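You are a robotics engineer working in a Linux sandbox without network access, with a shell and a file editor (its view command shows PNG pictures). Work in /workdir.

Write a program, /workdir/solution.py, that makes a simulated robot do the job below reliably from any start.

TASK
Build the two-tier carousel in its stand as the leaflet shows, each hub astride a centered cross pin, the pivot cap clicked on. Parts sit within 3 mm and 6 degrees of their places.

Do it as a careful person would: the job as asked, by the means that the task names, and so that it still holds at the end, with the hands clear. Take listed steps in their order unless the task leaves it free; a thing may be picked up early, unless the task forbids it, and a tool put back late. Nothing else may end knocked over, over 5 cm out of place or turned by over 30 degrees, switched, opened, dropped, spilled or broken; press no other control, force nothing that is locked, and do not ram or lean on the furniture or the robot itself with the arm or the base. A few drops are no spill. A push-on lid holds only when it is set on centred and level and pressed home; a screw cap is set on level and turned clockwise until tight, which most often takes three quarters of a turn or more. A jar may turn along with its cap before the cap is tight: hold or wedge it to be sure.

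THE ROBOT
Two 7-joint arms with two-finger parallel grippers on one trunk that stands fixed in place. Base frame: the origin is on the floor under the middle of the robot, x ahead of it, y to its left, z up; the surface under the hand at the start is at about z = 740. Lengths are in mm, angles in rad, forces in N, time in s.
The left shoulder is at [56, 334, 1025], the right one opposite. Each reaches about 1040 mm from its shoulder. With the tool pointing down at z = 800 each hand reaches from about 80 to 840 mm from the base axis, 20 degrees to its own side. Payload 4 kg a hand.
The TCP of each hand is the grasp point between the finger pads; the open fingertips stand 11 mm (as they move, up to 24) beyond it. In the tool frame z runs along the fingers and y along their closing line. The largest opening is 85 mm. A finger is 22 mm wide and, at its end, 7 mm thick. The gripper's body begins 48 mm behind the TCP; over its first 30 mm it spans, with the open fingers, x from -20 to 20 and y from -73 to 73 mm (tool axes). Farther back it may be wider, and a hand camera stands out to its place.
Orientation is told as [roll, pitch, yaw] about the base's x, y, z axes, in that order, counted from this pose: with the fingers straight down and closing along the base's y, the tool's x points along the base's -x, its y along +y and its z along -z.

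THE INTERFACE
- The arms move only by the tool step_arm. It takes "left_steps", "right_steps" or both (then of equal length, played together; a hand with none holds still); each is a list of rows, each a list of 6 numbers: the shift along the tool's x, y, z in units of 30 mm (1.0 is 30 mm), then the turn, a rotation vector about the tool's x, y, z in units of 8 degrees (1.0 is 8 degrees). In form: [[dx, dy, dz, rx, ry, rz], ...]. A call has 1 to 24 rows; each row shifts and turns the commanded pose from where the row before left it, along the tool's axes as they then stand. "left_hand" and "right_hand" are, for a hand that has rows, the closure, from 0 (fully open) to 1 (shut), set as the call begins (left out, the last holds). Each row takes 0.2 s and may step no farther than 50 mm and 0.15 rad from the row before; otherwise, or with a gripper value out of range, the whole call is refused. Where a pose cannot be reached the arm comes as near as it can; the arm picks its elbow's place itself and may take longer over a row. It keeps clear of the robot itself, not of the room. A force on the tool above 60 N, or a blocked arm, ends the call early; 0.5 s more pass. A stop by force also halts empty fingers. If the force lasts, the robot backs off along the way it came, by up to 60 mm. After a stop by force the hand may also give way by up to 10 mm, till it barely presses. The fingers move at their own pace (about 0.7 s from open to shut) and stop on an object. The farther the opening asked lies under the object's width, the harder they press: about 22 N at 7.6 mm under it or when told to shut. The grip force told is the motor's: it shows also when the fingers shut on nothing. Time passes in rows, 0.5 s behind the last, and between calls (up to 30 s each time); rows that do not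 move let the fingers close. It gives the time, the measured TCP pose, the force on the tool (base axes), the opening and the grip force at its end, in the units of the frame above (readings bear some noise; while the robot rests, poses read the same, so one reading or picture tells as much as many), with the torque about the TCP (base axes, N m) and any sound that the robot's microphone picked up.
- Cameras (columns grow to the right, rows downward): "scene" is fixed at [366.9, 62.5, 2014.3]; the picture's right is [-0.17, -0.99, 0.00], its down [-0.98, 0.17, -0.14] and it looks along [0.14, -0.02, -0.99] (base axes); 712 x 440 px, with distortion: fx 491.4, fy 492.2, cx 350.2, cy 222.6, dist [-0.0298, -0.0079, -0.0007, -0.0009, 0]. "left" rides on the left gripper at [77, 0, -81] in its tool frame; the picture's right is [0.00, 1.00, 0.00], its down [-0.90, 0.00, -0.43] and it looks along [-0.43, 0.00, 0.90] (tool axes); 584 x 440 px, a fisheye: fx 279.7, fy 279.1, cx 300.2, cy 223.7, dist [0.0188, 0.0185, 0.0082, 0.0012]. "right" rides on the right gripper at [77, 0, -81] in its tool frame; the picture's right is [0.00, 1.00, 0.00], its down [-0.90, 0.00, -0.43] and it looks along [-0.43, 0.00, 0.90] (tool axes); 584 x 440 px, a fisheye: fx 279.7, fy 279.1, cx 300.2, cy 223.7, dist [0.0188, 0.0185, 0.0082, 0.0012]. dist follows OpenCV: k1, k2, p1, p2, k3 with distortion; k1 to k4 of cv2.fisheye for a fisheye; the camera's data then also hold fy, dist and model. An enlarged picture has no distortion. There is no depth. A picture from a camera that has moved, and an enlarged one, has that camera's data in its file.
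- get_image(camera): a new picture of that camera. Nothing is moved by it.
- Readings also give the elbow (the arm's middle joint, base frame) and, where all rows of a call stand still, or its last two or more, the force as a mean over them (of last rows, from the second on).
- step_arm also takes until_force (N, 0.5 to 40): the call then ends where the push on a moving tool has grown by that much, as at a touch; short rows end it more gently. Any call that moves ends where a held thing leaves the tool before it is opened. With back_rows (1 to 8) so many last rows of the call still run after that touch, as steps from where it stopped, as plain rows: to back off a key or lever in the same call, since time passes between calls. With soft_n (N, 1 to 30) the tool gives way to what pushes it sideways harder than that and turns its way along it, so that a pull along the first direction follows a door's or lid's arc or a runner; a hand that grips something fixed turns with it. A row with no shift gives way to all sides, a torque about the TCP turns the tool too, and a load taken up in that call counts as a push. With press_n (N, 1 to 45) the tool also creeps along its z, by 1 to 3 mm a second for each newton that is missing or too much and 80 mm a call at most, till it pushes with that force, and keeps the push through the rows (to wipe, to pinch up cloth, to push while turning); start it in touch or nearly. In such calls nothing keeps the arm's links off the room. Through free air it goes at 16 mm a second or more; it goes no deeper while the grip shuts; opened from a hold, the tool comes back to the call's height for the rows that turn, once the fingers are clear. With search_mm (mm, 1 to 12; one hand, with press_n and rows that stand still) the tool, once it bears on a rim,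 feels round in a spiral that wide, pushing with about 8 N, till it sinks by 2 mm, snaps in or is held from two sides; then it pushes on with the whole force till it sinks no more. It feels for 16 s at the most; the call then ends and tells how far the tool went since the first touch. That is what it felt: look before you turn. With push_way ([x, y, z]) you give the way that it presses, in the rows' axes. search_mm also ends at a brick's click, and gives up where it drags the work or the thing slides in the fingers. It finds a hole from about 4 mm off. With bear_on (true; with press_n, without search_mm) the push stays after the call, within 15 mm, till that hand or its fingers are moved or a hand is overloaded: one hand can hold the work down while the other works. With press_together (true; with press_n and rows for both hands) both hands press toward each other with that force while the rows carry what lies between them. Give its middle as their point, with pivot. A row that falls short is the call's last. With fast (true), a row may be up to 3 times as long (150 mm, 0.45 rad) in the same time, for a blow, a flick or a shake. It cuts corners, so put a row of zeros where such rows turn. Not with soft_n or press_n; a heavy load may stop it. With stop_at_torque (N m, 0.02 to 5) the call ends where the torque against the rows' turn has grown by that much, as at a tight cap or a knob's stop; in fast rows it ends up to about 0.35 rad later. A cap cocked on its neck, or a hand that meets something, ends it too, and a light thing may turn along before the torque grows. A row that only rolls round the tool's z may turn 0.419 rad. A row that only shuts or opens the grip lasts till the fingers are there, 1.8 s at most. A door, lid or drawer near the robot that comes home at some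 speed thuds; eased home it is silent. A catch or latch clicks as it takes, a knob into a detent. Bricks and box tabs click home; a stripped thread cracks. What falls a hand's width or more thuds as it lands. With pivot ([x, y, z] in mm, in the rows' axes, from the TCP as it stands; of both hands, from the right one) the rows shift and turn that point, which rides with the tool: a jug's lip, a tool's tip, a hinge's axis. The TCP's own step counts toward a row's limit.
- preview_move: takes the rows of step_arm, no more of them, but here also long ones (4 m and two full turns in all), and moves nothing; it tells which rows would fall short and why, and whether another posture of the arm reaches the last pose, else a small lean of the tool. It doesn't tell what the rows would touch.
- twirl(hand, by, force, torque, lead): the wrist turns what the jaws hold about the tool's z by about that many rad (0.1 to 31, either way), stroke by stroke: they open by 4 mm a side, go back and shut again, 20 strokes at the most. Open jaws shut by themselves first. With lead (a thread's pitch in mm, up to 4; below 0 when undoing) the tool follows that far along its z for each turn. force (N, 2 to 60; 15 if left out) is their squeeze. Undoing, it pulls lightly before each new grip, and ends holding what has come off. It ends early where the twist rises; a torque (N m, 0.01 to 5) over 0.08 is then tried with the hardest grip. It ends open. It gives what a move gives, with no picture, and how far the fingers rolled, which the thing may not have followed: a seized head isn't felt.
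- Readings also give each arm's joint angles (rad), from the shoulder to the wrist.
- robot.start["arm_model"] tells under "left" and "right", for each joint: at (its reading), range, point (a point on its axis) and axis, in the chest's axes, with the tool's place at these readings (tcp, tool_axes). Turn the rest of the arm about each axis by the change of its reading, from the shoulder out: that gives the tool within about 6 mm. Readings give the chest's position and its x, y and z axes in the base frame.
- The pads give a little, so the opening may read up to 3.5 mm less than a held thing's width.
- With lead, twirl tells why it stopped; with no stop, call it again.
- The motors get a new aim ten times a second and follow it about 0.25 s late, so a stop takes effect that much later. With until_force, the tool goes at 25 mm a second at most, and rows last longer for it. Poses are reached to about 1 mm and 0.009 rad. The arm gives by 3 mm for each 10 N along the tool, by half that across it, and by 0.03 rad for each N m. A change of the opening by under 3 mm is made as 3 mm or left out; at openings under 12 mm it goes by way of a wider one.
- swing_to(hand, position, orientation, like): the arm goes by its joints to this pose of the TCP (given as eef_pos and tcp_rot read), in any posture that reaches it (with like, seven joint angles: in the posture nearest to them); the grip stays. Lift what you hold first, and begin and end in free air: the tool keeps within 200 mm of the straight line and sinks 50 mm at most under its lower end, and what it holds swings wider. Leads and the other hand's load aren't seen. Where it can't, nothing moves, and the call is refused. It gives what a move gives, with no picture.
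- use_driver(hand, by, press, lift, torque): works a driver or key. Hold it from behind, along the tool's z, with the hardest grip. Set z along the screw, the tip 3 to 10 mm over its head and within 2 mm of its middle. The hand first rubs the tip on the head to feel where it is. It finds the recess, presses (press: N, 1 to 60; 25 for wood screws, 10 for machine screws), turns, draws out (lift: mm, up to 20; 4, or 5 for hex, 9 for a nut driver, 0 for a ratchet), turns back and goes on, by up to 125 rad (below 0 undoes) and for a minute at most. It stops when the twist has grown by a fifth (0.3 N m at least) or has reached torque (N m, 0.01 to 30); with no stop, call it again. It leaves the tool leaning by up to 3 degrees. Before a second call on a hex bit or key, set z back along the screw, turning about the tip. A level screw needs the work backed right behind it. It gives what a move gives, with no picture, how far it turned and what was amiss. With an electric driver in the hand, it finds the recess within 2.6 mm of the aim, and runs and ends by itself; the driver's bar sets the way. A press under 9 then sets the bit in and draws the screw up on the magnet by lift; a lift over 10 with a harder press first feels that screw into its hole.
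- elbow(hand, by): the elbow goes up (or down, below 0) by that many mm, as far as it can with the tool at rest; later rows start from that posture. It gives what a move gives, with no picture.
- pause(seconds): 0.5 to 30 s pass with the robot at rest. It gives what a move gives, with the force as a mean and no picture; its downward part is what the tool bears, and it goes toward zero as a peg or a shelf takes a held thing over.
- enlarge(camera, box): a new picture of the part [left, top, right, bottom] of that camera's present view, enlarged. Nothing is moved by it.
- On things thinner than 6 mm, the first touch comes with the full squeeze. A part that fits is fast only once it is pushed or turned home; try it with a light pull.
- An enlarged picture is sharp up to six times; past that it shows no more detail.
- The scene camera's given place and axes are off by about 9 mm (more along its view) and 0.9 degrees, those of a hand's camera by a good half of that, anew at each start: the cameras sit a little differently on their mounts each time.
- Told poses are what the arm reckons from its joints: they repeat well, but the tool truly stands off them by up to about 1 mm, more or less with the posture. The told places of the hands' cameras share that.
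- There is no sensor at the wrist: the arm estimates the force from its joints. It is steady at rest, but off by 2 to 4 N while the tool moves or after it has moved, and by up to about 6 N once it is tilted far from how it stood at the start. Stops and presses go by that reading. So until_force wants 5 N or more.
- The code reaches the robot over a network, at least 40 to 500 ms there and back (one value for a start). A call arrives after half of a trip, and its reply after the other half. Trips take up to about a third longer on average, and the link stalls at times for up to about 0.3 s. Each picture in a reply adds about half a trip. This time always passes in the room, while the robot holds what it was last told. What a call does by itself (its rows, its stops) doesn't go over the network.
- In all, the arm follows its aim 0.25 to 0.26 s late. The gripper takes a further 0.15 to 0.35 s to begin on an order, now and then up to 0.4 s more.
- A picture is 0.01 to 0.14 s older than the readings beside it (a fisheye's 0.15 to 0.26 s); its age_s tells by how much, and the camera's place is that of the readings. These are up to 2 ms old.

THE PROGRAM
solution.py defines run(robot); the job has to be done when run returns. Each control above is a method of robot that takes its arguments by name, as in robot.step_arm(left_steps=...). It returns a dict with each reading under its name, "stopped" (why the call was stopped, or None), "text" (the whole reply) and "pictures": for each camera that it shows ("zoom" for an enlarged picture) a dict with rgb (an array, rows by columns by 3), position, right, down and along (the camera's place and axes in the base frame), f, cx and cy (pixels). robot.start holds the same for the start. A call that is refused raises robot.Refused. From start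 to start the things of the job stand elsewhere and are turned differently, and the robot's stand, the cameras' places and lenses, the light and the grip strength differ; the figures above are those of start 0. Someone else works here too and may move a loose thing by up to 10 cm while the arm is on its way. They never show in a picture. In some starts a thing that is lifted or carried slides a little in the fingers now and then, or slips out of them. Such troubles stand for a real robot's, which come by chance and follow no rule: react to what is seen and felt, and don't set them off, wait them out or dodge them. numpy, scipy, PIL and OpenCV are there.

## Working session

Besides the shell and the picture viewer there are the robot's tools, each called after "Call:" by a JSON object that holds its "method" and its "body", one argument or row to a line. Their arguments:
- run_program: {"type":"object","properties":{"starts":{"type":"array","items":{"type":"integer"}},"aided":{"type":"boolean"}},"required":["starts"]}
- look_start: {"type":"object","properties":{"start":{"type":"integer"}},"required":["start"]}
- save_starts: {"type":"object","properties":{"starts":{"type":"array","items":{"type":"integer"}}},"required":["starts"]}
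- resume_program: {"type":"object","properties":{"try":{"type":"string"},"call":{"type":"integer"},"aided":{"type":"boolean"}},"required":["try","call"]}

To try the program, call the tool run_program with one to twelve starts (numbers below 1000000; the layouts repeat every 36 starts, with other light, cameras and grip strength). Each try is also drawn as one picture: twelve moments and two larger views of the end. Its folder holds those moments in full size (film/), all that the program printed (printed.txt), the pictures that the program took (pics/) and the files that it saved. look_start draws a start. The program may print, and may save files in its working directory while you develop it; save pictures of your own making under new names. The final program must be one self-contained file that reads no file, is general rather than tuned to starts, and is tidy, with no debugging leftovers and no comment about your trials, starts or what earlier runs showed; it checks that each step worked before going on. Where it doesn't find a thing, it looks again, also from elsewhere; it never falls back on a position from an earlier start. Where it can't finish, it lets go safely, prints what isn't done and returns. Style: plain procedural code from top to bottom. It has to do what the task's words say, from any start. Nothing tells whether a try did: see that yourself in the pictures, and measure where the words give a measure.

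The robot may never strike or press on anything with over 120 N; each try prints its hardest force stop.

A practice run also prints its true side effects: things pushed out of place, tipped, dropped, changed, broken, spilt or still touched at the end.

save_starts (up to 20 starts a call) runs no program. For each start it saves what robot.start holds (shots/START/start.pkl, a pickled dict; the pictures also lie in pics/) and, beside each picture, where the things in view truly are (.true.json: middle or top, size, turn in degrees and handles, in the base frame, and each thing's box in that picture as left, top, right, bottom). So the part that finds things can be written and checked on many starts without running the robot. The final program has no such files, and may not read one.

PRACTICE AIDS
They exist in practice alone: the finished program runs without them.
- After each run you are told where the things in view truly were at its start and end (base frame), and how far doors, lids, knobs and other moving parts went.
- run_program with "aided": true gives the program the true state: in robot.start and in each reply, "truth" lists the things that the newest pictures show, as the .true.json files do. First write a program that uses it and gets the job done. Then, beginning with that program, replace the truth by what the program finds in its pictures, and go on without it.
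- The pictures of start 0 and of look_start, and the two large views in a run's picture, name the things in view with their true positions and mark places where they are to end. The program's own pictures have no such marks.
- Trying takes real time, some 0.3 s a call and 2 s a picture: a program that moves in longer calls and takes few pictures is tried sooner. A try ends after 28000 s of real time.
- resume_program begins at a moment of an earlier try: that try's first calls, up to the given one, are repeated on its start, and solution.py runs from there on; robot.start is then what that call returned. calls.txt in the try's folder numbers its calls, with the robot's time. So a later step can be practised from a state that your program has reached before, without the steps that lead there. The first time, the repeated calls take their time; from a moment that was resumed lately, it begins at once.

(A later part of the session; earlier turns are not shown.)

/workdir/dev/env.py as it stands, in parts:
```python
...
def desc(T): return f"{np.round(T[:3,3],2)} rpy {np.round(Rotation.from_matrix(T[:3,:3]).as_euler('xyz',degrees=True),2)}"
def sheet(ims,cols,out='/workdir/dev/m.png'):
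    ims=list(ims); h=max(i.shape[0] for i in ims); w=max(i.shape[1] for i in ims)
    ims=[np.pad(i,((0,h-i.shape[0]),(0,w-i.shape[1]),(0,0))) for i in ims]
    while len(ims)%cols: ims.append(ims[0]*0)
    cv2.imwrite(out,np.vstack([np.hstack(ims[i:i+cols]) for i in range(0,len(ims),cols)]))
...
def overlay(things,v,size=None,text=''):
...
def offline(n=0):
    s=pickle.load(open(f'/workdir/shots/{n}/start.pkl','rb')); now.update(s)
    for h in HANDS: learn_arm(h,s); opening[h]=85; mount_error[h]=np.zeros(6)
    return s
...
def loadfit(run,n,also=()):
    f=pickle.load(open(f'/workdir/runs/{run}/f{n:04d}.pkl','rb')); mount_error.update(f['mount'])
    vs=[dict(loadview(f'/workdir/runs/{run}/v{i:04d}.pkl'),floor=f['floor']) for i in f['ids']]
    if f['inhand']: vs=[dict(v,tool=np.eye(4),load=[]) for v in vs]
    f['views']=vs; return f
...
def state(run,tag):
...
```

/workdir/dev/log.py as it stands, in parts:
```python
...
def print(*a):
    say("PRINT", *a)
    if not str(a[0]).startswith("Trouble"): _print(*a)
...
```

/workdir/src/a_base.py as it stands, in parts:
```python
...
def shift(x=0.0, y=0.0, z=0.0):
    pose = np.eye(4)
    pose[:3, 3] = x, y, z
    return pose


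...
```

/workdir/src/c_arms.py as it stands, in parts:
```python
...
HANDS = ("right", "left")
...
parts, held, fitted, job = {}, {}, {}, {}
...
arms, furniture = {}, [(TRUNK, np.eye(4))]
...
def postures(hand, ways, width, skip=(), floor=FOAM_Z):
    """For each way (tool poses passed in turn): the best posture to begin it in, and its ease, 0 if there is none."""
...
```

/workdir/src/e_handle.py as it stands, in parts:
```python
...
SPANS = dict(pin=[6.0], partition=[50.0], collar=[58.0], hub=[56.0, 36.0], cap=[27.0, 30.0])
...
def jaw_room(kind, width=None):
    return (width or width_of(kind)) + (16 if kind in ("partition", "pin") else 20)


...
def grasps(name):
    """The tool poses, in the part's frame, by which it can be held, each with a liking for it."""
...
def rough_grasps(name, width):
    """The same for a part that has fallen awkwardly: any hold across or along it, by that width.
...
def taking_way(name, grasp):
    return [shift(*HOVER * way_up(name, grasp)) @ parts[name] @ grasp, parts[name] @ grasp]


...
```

```bash
cd /workdir; sed -n 1246,1316p runs/034_start118/log.txt | sed -E 's/ q\[[^]]*\]//; s/ M\[[^]]*\]//' | grep -v -e pause -e "text:" | cut -c1-200; echo ------; sed -n 184,330p runs/034_start113/log.txt | sed -E 's/ q\[[^]]*\]//; s/ M\[[^]]*\]//' | grep -v -e pause -e "text:" -e "swing" -e "step_" -e "\[\]$" | cut -c1-200 | head -50
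```

```text
PRINT Trouble: the pin 2 slipped (induced).
>> refind pin 2
>> search
  #1217 t1615 swing r n0  p[661.1, -0.9, 1017.5] F[-0.5, -0.5, 1.0] w22.0  
  sightings ['pin'] 775 tilt 90 []
  sightings ['pin'] 763 tilt 90 []
  sightings ['pin'] 743 tilt 90 [([731.0, 30.0], 0.43)]
  sightings ['pin'] 779 tilt 90 []
  sightings ['pin'] 799 tilt 90 [([699.0, 104.0], np.float32(0.33))]
>> confirm pin 2 1 [731.28  30.45 742.88] rpy [90.06 -0.   75.01]
  #1238 t1628 swing r n0  p[612.3, -376.7, 1010.8] F[1.1, 2.0, -1.3] w22.0  
  #1239 t1630 swing r n0  p[299.0, -520.2, 1079.3] F[1.0, -1.3, 0.7] w22.0  
  #1240 t1633 swing l n0  p[640.4, 330.0, 998.5] F[0.2, 1.2, -2.0] w21.2  
  #1241 t1636 swing l n0  p[705.4, 29.8, 869.4] F[-0.9, -0.4, -1.8] w21.2  
  #1244 t1638 step_ l n2  p[705.9, -19.2, 869.6] F[-1.3, 1.3, -2.5] w21.2  
  #1247 t1641 step_ l n4  p[705.7, 81.1, 870.5] F[-1.2, 0.6, -2.5] w21.2  
  trace True [730.85  29.68 742.17] rpy [87.59 -0.02 74.07]
   fit208 pin v[1246, 1249] s=0.33 d=[ 1.01 -1.23 -1.53  0.31  1.11  0.08] [731.87  28.44 740.64] rpy [88.74 -0.02 74.15] 0.2s
   confirmed False
>> confirm pin 2 1 [699.42 103.7  798.72] rpy [90.06  0.   94.13]
  #1250 t1645 swing l n0  p[673.5, 104.1, 925.9] F[-0.4, 0.5, -2.9] w21.2  
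  #1253 t1648 step_ l n2  p[673.8, 54.3, 926.4] F[-0.5, 2.4, -2.1] w21.2  
  #1256 t1651 step_ l n5  p[673.5, 153.6, 926.2] F[-0.9, 0.4, -2.4] w21.2  
  trace True [734.37 141.12 785.98] rpy [90.66  0.06 84.8 ]
   fit209 pin v[1255, 1258] s=0.36 d=[-0.29  0.83  0.61  0.    0.05 -0.16] [734.08 141.95 786.58] rpy [90.71  0.06 84.64] 0.2s
   confirmed False
  #1259 t1657 swing l n0  p[299.6, 519.4, 1080.1] F[0.0, 0.2, -3.7] w21.2  
  #1260 t1661 swing r n0  p[674.6, -90.0, 1033.8] F[1.2, 0.2, 0.9] w22.0  
  sightings ['pin'] 775 tilt 90 []
  sightings ['pin'] 763 tilt 90 [([721.0, 24.0], 0.32)]
  sightings ['pin'] 743 tilt 90 [([731.0, 30.0], 0.47)]
  sightings ['pin'] 779 tilt 90 []
  sightings ['pin'] 799 tilt 90 []
>> confirm pin 2 2 [730.87  30.49 743.09] rpy [89.97  0.   73.95]
  #1286 t1677 swing r n0  p[299.6, -520.6, 1079.7] F[1.8, 0.7, -1.8] w22.0  
  #1287 t1681 swing l n0  p[704.9, 75.8, 932.6] F[-0.7, 2.2, -1.4] w21.2  
  #1288 t1682 swing l n0  p[704.8, 30.5, 870.9] F[0.0, 0.7, -1.5] w21.2  
  #1291 t1685 step_ l n2  p[704.9, -19.2, 869.7] F[0.3, 0.3, -1.3] w21.2  
  #1294 t1688 step_ l n4  p[705.2, 81.2, 870.6] F[-1.4, 1.1, -1.6] w21.2  
  trace True [730.87  29.61 742.18] rpy [88.99  0.   73.94]
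   fit210 pin v[1293, 1296] s=0.41 d=[ 0.02 -1.55  2.32  0.33  1.16  0.12] [730.9   28.05 744.49] rpy [90.2   0.   74.06] 0.2s
   fit211 pin v[1293, 1296] s=0.12 d=[ 0.05  1.85  0.11 -0.45  0.21 -0.08] [721.39  26.26 763.06] rpy [90.09  0.49 74.  ] 0.3s
   confirmed True
REFOUND pin 2 [730.9   28.05 744.49] rpy [90.2   0.   74.06]
>> recover
>> fetch pin 2
>> hover pin 2
  #1297 t1693 step_ l n1 {'left_hand': 0.7411764705882353} p[705.3, 80.7, 870.4] F[-1.5, 0.9, -1.5] w21.2  
  #1298 t1695 swing l n0  p[723.6, 29.7, 823.1] F[-0.3, 0.3, -1.1] w21.2  
  #1299 t1696 step_ l n2  p[716.0, 1.4, 823.7] F[-0.2, 1.5, -1.5] w21.2  
  #1302 t1699 step_ l n3  p[732.3, 59.0, 822.3] F[0.5, 0.3, -3.8] w21.2  
  #1305 t1703 step_ l n2  p[724.2, 29.6, 824.0] F[-1.4, 0.8, -2.1] w21.2  
  trace True [731.4   29.43 741.71] rpy [78.3  -0.04 73.62]
   fit212 pin v[1301, 1304] s=0.35 d=[ 0.54 -1.57 -0.32  0.35  0.34 -0.83] [731.94  27.86 741.38] rpy [78.72 -0.29 72.79] 0.2s
TROUBLE in hover the pin 2 is not where it was
SNAPSHOT trouble3 call 1305
PRINT Trouble: the pin 2 is not where it was.
>> refind pin 2
------
PRINT Trouble: the pin 1 slipped (induced).
>> refind pin 1
>> search
  sightings ['pin'] 743 tilt 90 [([419.0, -83.0], 0.32)]
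  sightings ['pin'] 779 tilt 90 [([426.0, -82.0], 0.33)]
>> confirm pin 1 2 [426.45 -82.41 778.9 ] rpy [90.    0.   53.05]
  trace True [418.79 -82.93 742.58] rpy [87.67  0.07 56.5 ]
   fit15 pin v[243, 246] s=0.31 d=[-0.3  -1.12  1.43  0.29  0.43 -0.11] [418.5  -84.05 744.01] rpy [88.19  0.06 56.39] 0.1s
   fit16 pin v[243, 246] s=0.33 d=[ 0.01 -0.25 -0.47  0.37  0.47  2.76] [419.34 -83.   742.42] rpy [90.59 -0.02 55.41] 0.3s
   confirmed False
  sightings ['pin'] 775 tilt 90 [([421.0, -90.0], 0.3)]
  sightings ['pin'] 763 tilt 90 [([422.0, -88.0], 0.33)]
  sightings ['pin'] 743 tilt 90 [([419.0, -83.0], 0.43)]
>> confirm pin 1 3 [419.32 -82.87 743.07] rpy [90.02  0.   55.85]
  trace True [419.04 -83.02 742.95] rpy [88.48  0.01 56.48]
   fit17 pin v[301, 304] s=0.34 d=[ 1.33 -0.24  0.8  -0.54 -0.77  0.63] [420.36 -83.26 743.75] rpy [87.54  0.04 57.11] 0.2s
   fit18 pin v[301, 304] s=0.18 d=[ 1.72  2.32  0.73 -0.8   0.2  -0.03] [424.12 -85.29 763.69] rpy [89.69  0.78 55.86] 0.2s
   fit19 pin v[301, 304] s=0.15 d=[ 3.24  0.52 -0.08 -0.08  1.53  0.06] [425.44 -89.15 774.88] rpy [91.21  0.92 55.99] 0.2s
   confirmed False
  sightings ['pin'] 743 tilt 90 [([421.0, -81.0], 0.33)]
>> confirm pin 1 1 [421.31 -80.83 743.18] rpy [89.96  0.   55.98]
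  POSTURE DIFFERS [-0.58 -0.01  0.09  1.76  0.    1.39 -2.47]
  trace True [419.23 -82.77 743.31] rpy [88.48  0.   56.08]
   fit20 pin v[369, 372] s=0.38 d=[ 0.55  0.44  0.66 -0.61 -0.86  0.76] [419.78 -82.33 743.98] rpy [87.42  0.04 56.84] 0.2s
   confirmed False
  sightings ['pin'] 743 tilt 90 [([419.0, -83.0], 0.3)]
  sightings ['pin'] 775 tilt 90 [([437.0, -74.0], 0.31)]
  sightings ['pin'] 763 tilt 90 [([432.0, -77.0], 0.33)]
  sightings ['pin'] 743 tilt 90 [([421.0, -80.0], np.float32(0.33))]
  sightings ['pin'] 799 tilt 90 [([446.0, -66.0], 0.43)]
>> confirm pin 1 3 [446.32 -66.05 798.98] rpy [90.01 -0.   56.08]
  trace True [418.61 -82.82 744.26] rpy [82.15  0.14 58.14]
   fit21 pin v[415, 418] s=0.00 d=[-0.  0.  0.  0. -0. -0.] [418.61 -82.82 744.26] rpy [82.15  0.14 58.14] 0.0s
   fit22 pin v[415, 418] s=0.15 d=[-4.72 -0.25  1.52  0.03 -1.87 -0.18] [426.41 -77.44 764.93] rpy [88.59 -1.21 50.71] 0.1s
   fit23 pin v[415, 418] s=0.10 d=[-2.9   1.26 -0.08 -0.37 -0.95 -0.1 ] [433.72 -72.2  775.15] rpy [89.04 -0.35 48.9 ] 0.2s
   confirmed False
  sightings ['pin'] 763 tilt 90 [([420.0, -91.0], 0.31)]
  sightings ['pin'] 743 tilt 90 [([419.0, -83.0], 0.49), ([446.0, -310.0], 0.3)]
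>> confirm pin 1 1 [ 446.24 -309.77  742.97] rpy [ 90.     0.   172.65]
  trace True [ 456.38 -365.25  771.84] rpy [ 101.83   -1.83 -169.82]
   fit24 pin v[480, 483] s=0.12 d=[-1.52  2.24  0.54  0.49  0.08 -0.05] [ 454.87 -363.01  772.38] rpy [ 101.33   -1.82 -169.85] 0.2s
   confirmed False
  sightings ['pin'] 775 tilt 90 [([436.0, -96.0], 0.36)]
  sightings ['pin'] 763 tilt 90 [([431.0, -93.0], 0.35)]
  sightings ['pin'] 743 tilt 90 [([419.0, -83.0], 0.46), ([379.0, -353.0], 0.49)]
  sightings ['pin'] 779 tilt 90 [([438.0, -97.0], 0.34)]
>> confirm pin 1 1 [ 379.12 -353.42  743.01] rpy [90.   -0.   25.82]
  trace True [ 360.14 -379.86  722.57] rpy [43.56  5.85 39.4 ]
   fit25 pin v[550, 553] s=0.17 d=[-3.72  1.78  0.71 -1.8  -1.15  0.32] [ 356.41 -378.08  723.28] rpy [41.42  6.1  39.5 ] 0.2s
   confirmed False
```

```bash
cd /workdir; sed -n 2590,2900p runs/034_start116/log.txt | sed -E 's/ q\[[^]]*\]//; s/ M\[[^]]*\]//' | grep -v -e pause -e "text:" -e "swing" -e "\[\]$" -e "step_ . n[0-9]* *p" | cut -c1-170 | head -120; grep -A22 "survey took" runs/034_start116/log.txt | grep partition
```

```text
>> recover
>> fetch partition 7
>> hover partition 7
  #2325 t3862 step_ l n1 {'left_hand': 0.0} p[613.7, 70.2, 857.0] F[-2.9, 0.1, -2.0] w85.2  
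  #2333 t3872 step_ l n1 {'left_hand': 0.7529411764705882} p[613.0, 70.2, 857.2] F[-2.1, 0.4, -2.0] w21.2  
   fit594 partition v[2328, 2331] s=0.25 d=[-3.67  1.28  0.05 -0.1  -0.23 -0.29] [610.17  71.23 770.87] rpy [-0.1  -0.26 -2.27] 0.1s
TROUBLE in hover the partition 7 is not where it was
SNAPSHOT trouble16 call 2333
PRINT Trouble: the partition 7 is not where it was.
>> refind partition 7
>> search
  sightings ['partition'] 771 tilt 0 [([613.0, 30.0], 0.69), ([579.0, 78.0], 0.39)]
  sightings ['partition'] 762 tilt 90 [([571.0, 51.0], 0.35)]
  sightings ['partition'] 778 tilt 90 [([574.0, 52.0], 0.32)]
>> confirm partition 7 1 [613.47  30.47 771.35] rpy [ -0.01  -0.1  177.97]
   fit595 partition v[2350, 2353] s=0.34 d=[-1.92  0.49 -0.93  0.1  -0.06  0.15] [611.57  30.98 770.42] rpy [ -0.11  -0.04 178.12] 0.1s
   fit596 partition v[2350, 2353] s=0.34 d=[-1.92  0.49 -0.93  0.1  -0.06  0.15] [611.57  30.98 770.42] rpy [ -0.11  -0.04 178.12] 0.1s
   fit597 partition v[2350, 2353] s=0.38 d=[-0.77 -2.01 -1.04  0.15 -0.33  0.13] [612.76  28.49 770.31] rpy [  5.56   0.22 178.1 ] 0.1s
   fit598 partition v[2350, 2353] s=0.48 d=[-0.64  2.81 -0.66 -0.27 -0.21  0.1 ] [612.87  33.24 770.69] rpy [ -5.48   0.12 178.07] 0.1s
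   fit599 partition v[2350, 2353] s=0.36 d=[-1.36  2.18  0.15 -0.46  1.4   1.45] [617.05  32.58 778.37] rpy [  0.49   5.67 179.47] 0.1s
   fit600 partition v[2350, 2353] s=0.30 d=[-2.19  0.36  1.    0.61  2.74  1.11] [616.14  30.78 779.11] rpy [  5.18   4.3  179.02] 0.1s
   fit601 partition v[2350, 2353] s=0.35 d=[-1.31  0.64  0.33  0.06  1.28 -1.52] [617.09  30.81 778.56] rpy [ -5.73   5.78 176.44] 0.1s
   fit602 partition v[2350, 2353] s=0.36 d=[ 1.29 -0.89 -0.35  0.27  0.05  0.85] [609.77  29.7  778.02] rpy [ -0.28  -7.32 178.85] 0.1s
   fit603 partition v[2350, 2353] s=0.37 d=[ 1.57 -0.55 -0.53 -0.46 -0.79 -1.26] [610.11  30.19 777.76] rpy [  6.15  -6.45 176.65] 0.1s
   fit604 partition v[2350, 2353] s=0.35 d=[ 1.42  1.55 -0.48  0.25 -0.28  0.68] [609.92  32.15 777.86] rpy [ -6.    -6.99 178.68] 0.2s
   confirmed True
REFOUND partition 7 [612.87  33.24 770.69] rpy [ -5.48   0.12 178.07]
>> recover
>> fetch partition 7
>> hover partition 7
  #2355 t3902 step_ l n1 {'left_hand': 0.0} p[612.6, 30.5, 857.0] F[-2.9, 0.4, -1.0] w85.2  
  #2363 t3912 step_ l n1 {'left_hand': 0.7529411764705882} p[612.2, 30.4, 856.7] F[-2.2, 1.0, -2.4] w21.5  
   fit605 partition v[2358, 2361] s=0.55 d=[ 0.23 -0.28  0.44  0.1  -0.25 -0.09] [613.15  32.97 771.14] rpy [ -5.58   0.37 177.97] 0.3s
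   fit606 partition v[2358, 2361] s=0.55 d=[ 0.23 -0.28  0.44  0.1  -0.25 -0.09] [613.15  32.97 771.14] rpy [ -5.58   0.37 177.97] 0.3s
   fit607 partition v[2358, 2361] s=0.54 d=[ 0.08 -2.51  0.58  0.59 -0.03 -0.21] [612.96  30.83 771.29] rpy [ -0.33   0.13 177.85] 0.2s
   fit608 partition v[2358, 2361] s=0.50 d=[ 1.65  0.98  1.46 -3.06  1.49  0.59] [614.25  33.68 772.12] rpy [ -8.1   -1.29 178.62] 0.3s
   fit609 partition v[2358, 2361] s=0.40 d=[-2.06 -0.15 -0.27  1.06 -1.43 -0.1 ] [615.84  32.29 777.53] rpy [ -6.66   8.63 177.12] 0.1s
   fit610 partition v[2358, 2361] s=0.37 d=[-3.96 -3.07 -0.03  1.01 -0.69 -1.4 ] [613.91  29.26 777.7 ] rpy [ -0.85   7.88 175.84] 0.1s
   fit611 partition v[2358, 2361] s=0.30 d=[-1.59  0.98  0.07 -0.26 -0.09 -1.52] [616.25  33.24 777.75] rpy [-10.99   7.36 175.89] 0.1s
   fit612 partition v[2358, 2361] s=0.42 d=[ 7.02 -0.77 -4.93 -1.88 -3.46  0.23] [615.05  31.84 772.41] rpy [ -3.7   -3.51 178.82] 0.2s
   fit613 partition v[2358, 2361] s=0.55 d=[ 4.86 -1.55 -5.92  1.61 -7.26 -1.01] [613.13  31.36 771.13] rpy [ -1.61   0.2  177.85] 0.2s
   fit614 partition v[2358, 2361] s=0.42 d=[ 7.02  1.32 -4.93 -2.67 -3.13  0.81] [615.02  33.85 772.44] rpy [ -8.62  -3.83 179.31] 0.2s
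  #2364 t3915 step_ l n5 {'until_force': 7} p[612.5, 30.3, 832.6] F[-2.6, 1.1, -1.3] w21.5  
   fit615 partition v[2366] s=0.47 d=[-0.   -0.14 -0.    0.    0.   -0.03] [613.14  32.83 771.13] rpy [ -5.58   0.37 177.95] 0.2s
  #2367 t3919 step_ l n8 {'until_force': 8} p[613.3, 30.1, 807.0] F[-3.5, 0.9, 3.5] w21.5  
   fit616 partition v[2369] s=0.68 d=[ 0.91 -1.75  0.5   0.05  0.14  0.07] [614.03  31.1  771.63] rpy [ -5.63   0.23 178.02] 0.1s
  #2370 t3927 step_ l n1 {'left_hand': 1.0} p[614.3, 32.1, 808.7] F[-2.5, 5.4, 8.5] w13.5  
  #2371 t3930 step_ l n1 {'left_hand': 0.7529411764705882} p[614.9, 33.9, 812.2] F[-2.1, 0.7, -1.1] w20.8  
TROUBLE in fetch the fingers missed the partition 7
SNAPSHOT trouble17 call 2372
PRINT Trouble: the fingers missed the partition 7.
>> recover
>> fetch partition 7
>> hover partition 7
  #2375 t3948 step_ l n1 {'left_hand': 0.0} p[613.5, 27.8, 857.8] F[-2.8, 0.3, -1.2] w85.2  
  #2383 t3958 step_ l n1 {'left_hand': 0.7529411764705882} p[613.7, 27.6, 858.0] F[-2.0, -0.7, -0.8] w20.5  
   fit617 partition v[2378, 2381] s=0.42 d=[-0.57  1.55  0.15 -0.16  0.51  0.  ] [613.37  32.61 771.78] rpy [ -5.45  -0.28 178.02] 0.1s
   fit618 partition v[2378, 2381] s=0.42 d=[-0.57  1.55  0.15 -0.16  0.51  0.  ] [613.37  32.61 771.78] rpy [ -5.45  -0.28 178.02] 0.1s
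   fit619 partition v[2378, 2381] s=0.53 d=[-0.39 -0.75 -0.2   0.54  0.39  0.09] [613.57  30.44 771.44] rpy [ -0.43  -0.18 178.11] 0.1s
   fit620 partition v[2378, 2381] s=0.40 d=[-1.3   3.66 -0.55 -0.2  -1.7   0.59] [613.01  34.72 771.08] rpy [-11.22   1.93 178.61] 0.1s
   fit621 partition v[2378, 2381] s=0.33 d=[-0.13  4.61 -0.1  -0.    2.33 -0.84] [618.72  34.77 778.31] rpy [ -5.55   5.03 176.48] 0.2s
   fit622 partition v[2378, 2381] s=0.29 d=[-1.12  0.93 -0.72  0.07  0.57  1.86] [617.81  31.33 777.85] rpy [ -0.01   6.78 179.17] 0.1s
   fit623 partition v[2378, 2381] s=0.32 d=[-0.99  2.73 -0.39 -0.27  0.71 -0.62] [617.94  32.9  778.16] rpy [-11.1    6.66 176.73] 0.1s
   fit624 partition v[2378, 2381] s=0.33 d=[-0.78 -0.09  0.19 -0.06 -2.31  0.99] [608.32  30.4  778.57] rpy [ -5.65  -4.59 179.71] 0.2s
   fit625 partition v[2378, 2381] s=0.34 d=[ 0.72 -2.39  1.16  0.18  0.74  1.13] [609.65  28.11 779.8 ] rpy [ -0.12  -7.65 179.87] 0.1s
   fit626 partition v[2378, 2381] s=0.39 d=[-6.35  2.75  3.32  0.85 -5.16 -0.79] [602.93  33.45 781.47] rpy [-12.4   -1.77 178.01] 0.2s
  #2384 t3961 step_ l n6 {'until_force': 7} p[613.8, 29.9, 833.1] F[-2.6, 1.5, -2.1] w20.5  
   fit627 partition v[2386] s=0.62 d=[-0.16 -0.22 -0.02  0.01 -0.02  0.07] [613.41  30.22 771.42] rpy [ -0.44  -0.16 178.18] 0.1s
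  #2387 t3965 step_ l n8 {'until_force': 8} p[614.0, 30.2, 810.7] F[-2.1, 1.1, 0.6] w20.8 stopped in row 8 (left hand): the force on the tool changed by as much as was as
TROUBLE in fetch the fingers met something at the partition 7
SNAPSHOT trouble18 call 2388
PRINT Trouble: the fingers met something at the partition 7.
>> recover
>> fetch partition 7
>> hover partition 7
  #2391 t3983 step_ l n1 {'left_hand': 0.0} p[588.6, 30.6, 857.7] F[-2.7, 0.2, -0.7] w85.2  
  #2399 t3992 step_ l n1 {'left_hand': 0.7529411764705882} p[588.7, 31.0, 857.5] F[-3.1, 1.8, -2.3] w20.8  
   fit628 partition v[2394, 2397] s=0.39 d=[ 0.5   0.35 -0.4  -0.48  0.06 -0.17] [613.9   30.48 771.01] rpy [  0.05  -0.21 178.  ] 0.1s
   fit629 partition v[2394, 2397] s=0.39 d=[ 0.5   0.35 -0.4  -0.48  0.06 -0.17] [613.9   30.48 771.01] rpy [  0.05  -0.21 178.  ] 0.1s
   fit630 partition v[2394, 2397] s=0.66 d=[13.52 -3.   -0.68 -2.22 -0.04 -0.12] [626.94  26.82 770.75] rpy [  7.51  -0.05 178.05] 0.1s
   fit631 partition v[2394, 2397] s=0.52 d=[ 0.75  2.68 -0.5  -0.8  -0.53 -0.01] [614.26  32.75 770.92] rpy [ -5.38   0.39 178.17] 0.1s
   fit632 partition v[2394, 2397] s=0.35 d=[-0.21  1.32 -0.54 -1.5   1.68  0.75] [618.13  31.31 777.72] rpy [  1.11   5.36 179.03] 0.1s
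   fit633 partition v[2394, 2397] s=0.35 d=[ 0.52  0.38 -0.55 -0.04  0.43 -1.76] [618.92  30.22 777.82] rpy [  5.35   6.57 176.36] 0.1s
   fit634 partition v[2394, 2397] s=0.30 d=[ 0.14  1.15 -0.29  0.69  1.51 -0.63] [618.49  31.13 777.98] rpy [ -6.81   5.46 177.43] 0.1s
   fit635 partition v[2394, 2397] s=0.48 d=[ 5.15  0.33 -6.88 -0.37 -7.26 -0.24] [614.    30.65 770.95] rpy [ -0.31  -0.06 177.98] 0.2s
   fit636 partition v[2394, 2397] s=0.25 d=[ 0.62 -0.64 -0.73  0.03 -0.04 -1.53] [609.06  29.82 777.7 ] rpy [  5.25  -7.29 176.7 ] 0.2s
   fit637 partition v[2394, 2397] s=0.43 d=[15.27  3.66 -4.15  1.8   3.94 -3.05] [623.52  34.34 774.65] rpy [ -7.77 -11.35 175.44] 0.3s
>> hover partition 7
  #2401 t4000 step_ l n1 {'left_hand': 0.0} p[627.6, 30.9, 857.0] F[-3.4, 0.8, -1.5] w84.8  
  #2409 t4010 step_ l n1 {'left_hand': 0.7529411764705882} p[627.4, 30.9, 856.4] F[-2.4, 2.1, -1.0] w20.8  
   fit638 partition v[2404, 2407] s=0.45 d=[ 2.17 -0.13 -0.87  0.17  0.79 -0.27] [628.96  26.73 769.88] rpy [  7.38  -0.84 177.78] 0.1s
   fit639 partition v[2404, 2407] s=0.45 d=[ 2.17 -0.13 -0.87  0.17  0.79 -0.27] [628.96  26.73 769.88] rpy [  7.38  -0.84 177.78] 0.1s
   fit640 partition v[2404, 2407] s=0.32 d=[-1.07  1.7   0.06  0.03 -0.36  0.64] [625.95  28.53 770.8 ] rpy [ 13.2    0.31 178.69] 0.1s
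   fit641 partition v[2404, 2407] s=0.31 d=[-0.78  2.45  0.32 -1.23 -0.62  0.04] [626.26  29.06 771.1 ] rpy [  2.99   0.61 178.09] 0.1s
   fit642 partition v[2404, 2407] s=0.32 d=[-1.14  0.55  0.41 -0.63 -0.3  -0.12] [630.85  28.08 778.13] rpy [  8.2    7.36 178.95] 0.2s
   fit643 partition v[2404, 2407] s=0.31 d=[-1.75 -1.24 -0.06  0.38  0.08  0.6 ] [630.23  26.4  777.61] rpy [ 12.92   6.96 179.54] 0.2s
   fit644 partition v[2404, 2407] s=0.36 d=[-7.28  3.89 -3.96  3.43 10.41 -1.96] [624.05  31.5  772.84] rpy [ -1.21  -3.48 176.93] 0.2s
   fit645 partition v[2404, 2407] s=0.37 d=[ 0.95  0.35 -3.86  0.78 -1.93 -1.05] [623.03  28.4  773.67] rpy [  6.68  -5.27 176.16] 0.2s
   fit646 partition v[2404, 2407] s=0.31 d=[ 0.85 -2.71 -3.13 -0.73 -1.74 -0.51] [622.92  25.2  774.42] rpy [ 13.94  -5.38 176.53] 0.1s
   fit647 partition v[2404, 2407] s=0.36 d=[-11.15   0.35   1.71   0.19   1.56   2.58] [610.77  28.04 779.53] rpy [  1.7   -8.72 179.71] 0.2s
  #2410 t4013 step_ l n6 {'until_force': 7} p[630.0, 29.9, 830.7] F[-3.0, 1.5, -1.0] w20.8  
   fit648 partition v[2412] s=0.41 d=[-0.52 -0.29  0.17  0.1  -0.06  0.24] [628.46  26.46 770.05] rpy [  7.28  -0.79 178.02] 0.1s
  #2413 t4018 step_ l n8 {'until_force': 8} p[631.1, 31.2, 811.0] F[-2.3, 1.9, 0.1] w21.2 stopped in row 8 (left hand): the force on the tool changed by as much as was as
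TROUBLE in fetch the fingers met something at the partition 7
SNAPSHOT trouble19 call 2414
PRINT Trouble: the fingers met something at the partition 7.
>> recover
>> fetch partition 7
>> hover partition 7
  #2417 t4035 step_ l n1 {'left_hand': 0.0} p[604.4, 31.4, 856.3] F[-3.5, 1.3, -0.5] w85.2  
  #2425 t4045 step_ l n1 {'left_hand': 0.7529411764705882} p[604.5, 31.2, 856.3] F[-3.0, -0.4, -0.3] w20.5  
   fit649 partition v[2420, 2423] s=0.40 d=[-0.72 -0.45 -0.66 -0.25 -0.01  0.12] [627.74  25.97 769.39] rpy [  7.52  -0.77 178.13] 0.1s
   fit650 partition v[2420, 2423] s=0.40 d=[-0.72 -0.45 -0.66 -0.25 -0.01  0.12] [627.74  25.97 769.39] rpy [  7.52  -0.77 178.13] 0.1s
   fit651 partition v[2420, 2423] s=0.40 d=[-1.65 -2.57 -0.42  0.71 -0.48  0.1 ] [626.9   24.01 769.62] rpy [ 12.28  -0.34 178.13] 0.1s
   fit652 partition v[2420, 2423] s=0.21 d=[-1.08  1.99 -0.51 -0.39 -0.12  0.07] [627.4   28.38 769.55] rpy [  1.94  -0.66 178.08] 0.2s
   fit653 partition v[2420, 2423] s=0.29 d=[ 4.88  0.63  1.48 -0.4  -1.5   0.86] [638.55  27.85 778.54] rpy [  7.71   7.82 179.84] 0.1s
   fit654 partition v[2420, 2423] s=0.27 d=[ 4.44 -1.72  1.3   0.06 -0.9   0.78] [638.08  25.52 778.3 ] rpy [ 12.98   7.21 179.7 ] 0.2s
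   fit655 partition v[2420, 2423] s=0.27 d=[ 3.49  0.55  1.46 -0.01 -0.56 -1.1 ] [637.1   27.62 778.43] rpy [  1.58   6.88 177.83] 0.2s
   fit656 partition v[2420, 2423] s=0.27 d=[ 2.37 -1.79 -0.46 -0.18  1.23  1.26] [625.91  25.6  776.71] rpy [  7.58  -9.11 178.34] 0.2s
   fit657 partition v[2420, 2423] s=0.45 d=[-11.92  -2.84  -2.64  -2.15  -8.31   1.44] [612.15  24.43 773.73] rpy [ 14.9    0.49 178.43] 0.2s
    partition 1 [620.93 285.88 770.87] rpy [  0.    -0.02 177.93]
    partition 2 [620.07 249.66 771.04] rpy [-0.02  0.04 -1.89]
    partition 3 [618.99 213.8  770.91] rpy [  0.01   0.01 178.05]
    partition 4 [617.81 177.73 770.88] rpy [ -0.02   0.02 177.77]
    partition 5 [616.65 141.98 770.9 ] rpy [  0.     0.01 177.99]
    partition 6 [615.07 106.   770.84] rpy [ -0.     0.03 178.01]
    partition 7 [613.8   69.97 770.82] rpy [-0.01 -0.03 -1.97]
    partition 8 [612.6   33.94 770.73] rpy [-0.   -0.04 -1.92]
```

```bash
cd /workdir; cat > dev/t1.py <<'E'
exec(open('/workdir/dev/env.py').read())
ims=[]
for run,n in (('034_start118',210),('034_start118',212),('034_start113',17),('034_start118',209)):
    f=loadfit(run,n)
    for v in f['views']: ims.append(overlay([(f['kind'],f['pose'],f['others'])],v,380,f"{run} {n} {f['support']:.2f}"))
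sheet(ims,4)
E
python3 dev/t1.py
```

```text
(no output)
```

View /workdir/dev/m.png

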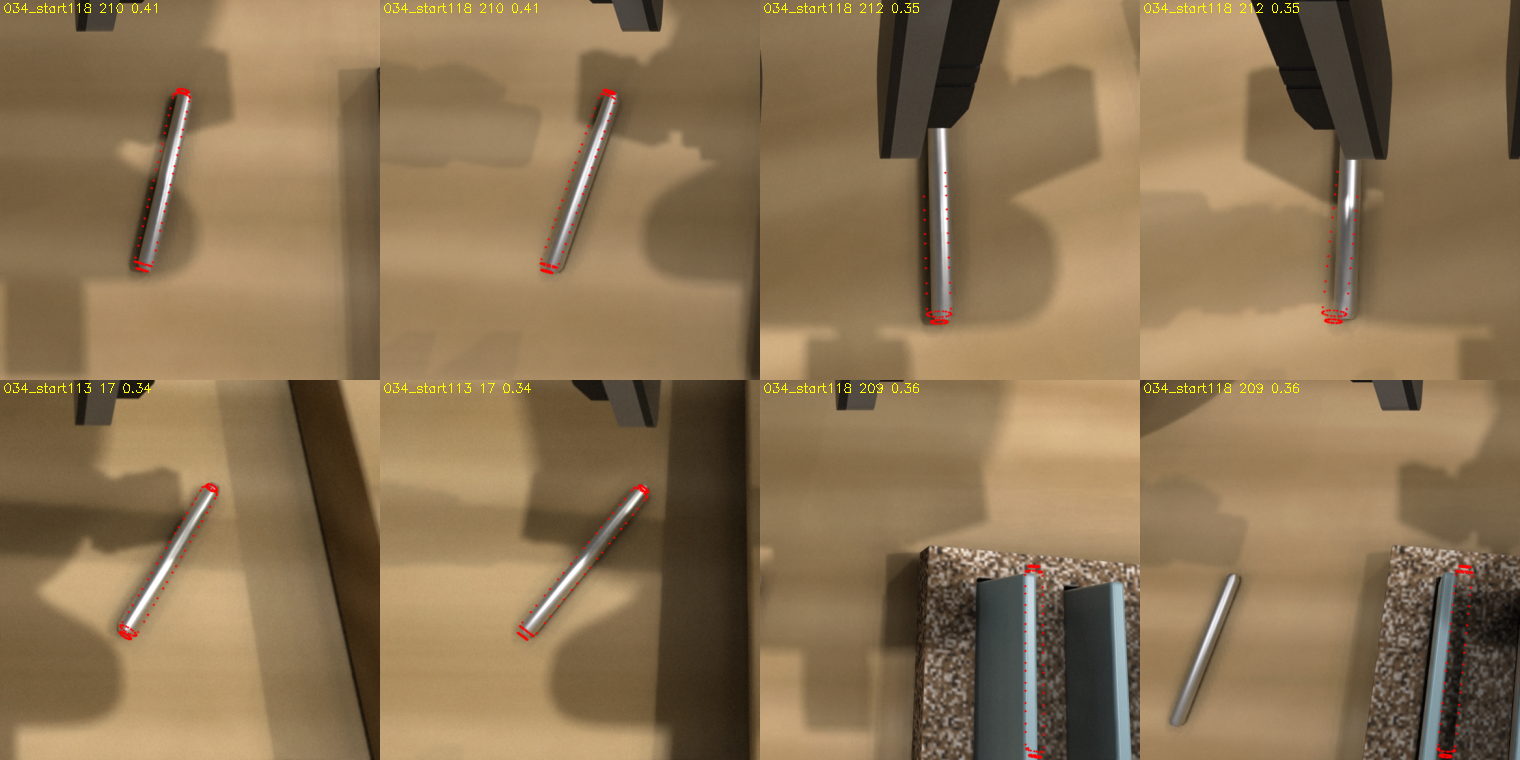

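```bash
cd /workdir; sed -n 1210,1330p runs/034_start111/log.txt | sed -E 's/ q\[[^]]*\]//; s/ M\[[^]]*\]//' | grep -v -e pause -e "text:" -e "\[\]$" -e "step_ . n[0-9]* *p" | cut -c1-170 | head -30; ls runs/034_start111 | grep -e s_ | tr '\n' ' '; cat > dev/t1.py <<'E'
exec(open('/workdir/dev/env.py').read())
offline(0)
state('034_start121','trouble15')
print(desc(parts['cap']), [desc(p) for _,p in furniture], list(parts), job.keys())
job['upset']=True; job['shunned']=[]
name='cap'
offers = {0: grasps(name), **{width: rough_grasps(name, width) for width in SPANS['cap']}}
for leaf in (1,0):
  if not leaf: furniture[1]=(furniture[1][0],shift(x=500)@furniture[1][1])
  for hand in HANDS:
    for rough,o in offers.items():
        if not o: print(hand,rough,'none'); continue
        ways=[taking_way(name,g) for g,_ in o]
        e=postures(hand,ways,jaw_room('cap',rough or 27),(name,*HANDS),740)[1]
        print(leaf,hand,rough,len(o),(e>0).sum(),e.max())
E
python3 dev/t1.py
```

```text
PRINT Trouble: the hub 2 slipped (induced).
>> refind hub 2
>> search
  #994 t1192 swing r n0  p[684.4, -112.5, 1018.1] F[0.1, 1.2, 0.7] w50.4  
  #1065 t1262 swing r n0  p[697.5, -203.8, 1034.6] F[1.6, 1.8, 0.5] w50.4  
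  #1113 t1315 swing r n0  p[644.2, -22.7, 1018.5] F[1.4, -0.5, 1.8] w50.4  
  #1173 t1385 swing r n0  p[651.1, 0.4, 1018.3] F[0.5, 0.8, 1.5] w50.4  
  #1231 t1451 swing r n0  p[704.4, -259.8, 1034.9] F[0.0, 0.6, 0.5] w50.4  
s_cap_held.pkl s_collar1.pkl s_collar1_held.pkl s_hub1.pkl s_hub1_held.pkl s_hub2_held.pkl s_partition1.pkl s_partition1_held.pkl s_partition2.pkl s_partition2_held.pkl s_partition3.pkl s_partition3_held.pkl s_partition4.pkl s_partition4_held.pkl s_pin1.pkl s_pin1_held.pkl s_pin2.pkl s_pin2_held.pkl s_pole.pkl s_pole_held.pkl s_survey.pkl s_tray1.pkl s_tray1_held.pkl s_trouble1.pkl s_trouble10.pkl s_trouble11.pkl s_trouble12.pkl s_trouble13.pkl s_trouble14.pkl s_trouble15.pkl s_trouble16.pkl s_trouble17.pkl s_trouble18.pkl s_trouble2.pkl s_trouble3.pkl s_trouble4.pkl s_trouble5.pkl s_trouble6.pkl s_trouble7.pkl s_trouble8.pkl s_trouble9.pkl [ 926.74 -325.68  753.65] rpy [ 89.63  -0.   -94.97] ['[0. 0. 0.] rpy [0. 0. 0.]', '[855.79  -9.6  740.  ] rpy [ 0.   26.93  0.  ]', '[ 714.33 -464.02  775.29] rpy [89.9  -0.    6.08]', '[ 754.2  -459.65  775.15] rpy [89.95 -0.    6.31]', '[765.19 309.44 760.  ] rpy [ 0.    0.   89.92]', '[ 756.28 -306.9   760.  ] rpy [0.   0.   6.09]'] ['tray 2', 'socket', 'partition 5', 'partition 6', 'partition 7', 'partition 8', 'hub 2', 'collar 2', 'pole', 'pin 1', 'hub 1', 'tray 1', 'partition 1', 'partition 2', 'partition 3', 'partition 4', 'cap'] dict_keys(['upset', 'rough', 'shunned', 'clicked', 'hand', 'origin', 'grasp'])
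1 right 0 24 0 0.0
1 right 27.0 60 0 0.0
1 right 30.0 18 0 0.0
1 left 0 24 0 0.0
1 left 27.0 60 0 0.0
1 left 30.0 18 0 0.0
0 right 0 24 1 0.0609284042354123
0 right 27.0 60 6 0.4292302369557194
0 right 30.0 18 0 0.0
0 left 0 24 0 0.0
0 left 27.0 60 0 0.0
0 left 30.0 18 0 0.0
```

```bash
cd /workdir; ls runs/034_start121/film | head -20; ls runs/034_start121/*.png 2>/dev/null; python3 - <<'E'
import cv2,glob,numpy as np
fs=sorted(glob.glob('/workdir/runs/034_start121/film/*'))
print(fs[-3:])
ims=[cv2.imread(f) for f in fs[-2:]]+[cv2.imread('/workdir/start0/pics/000_scene.png')]
h=600
ims=[cv2.resize(i,(int(i.shape[1]*h/i.shape[0]),h)) for i in ims[1:]]
cv2.imwrite('/workdir/dev/m.png',np.hstack(ims))
E
```

```text
00_0s.png
01_76s.png
02_159s.png
03_326s.png
04_623s.png
05_852s.png
06_1298s.png
07_1775s.png
08_2300s.png
09_2684s.png
10_3135s.png
11_3579s.png
runs/034_start121/film.png
['/workdir/runs/034_start121/film/09_2684s.png', '/workdir/runs/034_start121/film/10_3135s.png', '/workdir/runs/034_start121/film/11_3579s.png']
```

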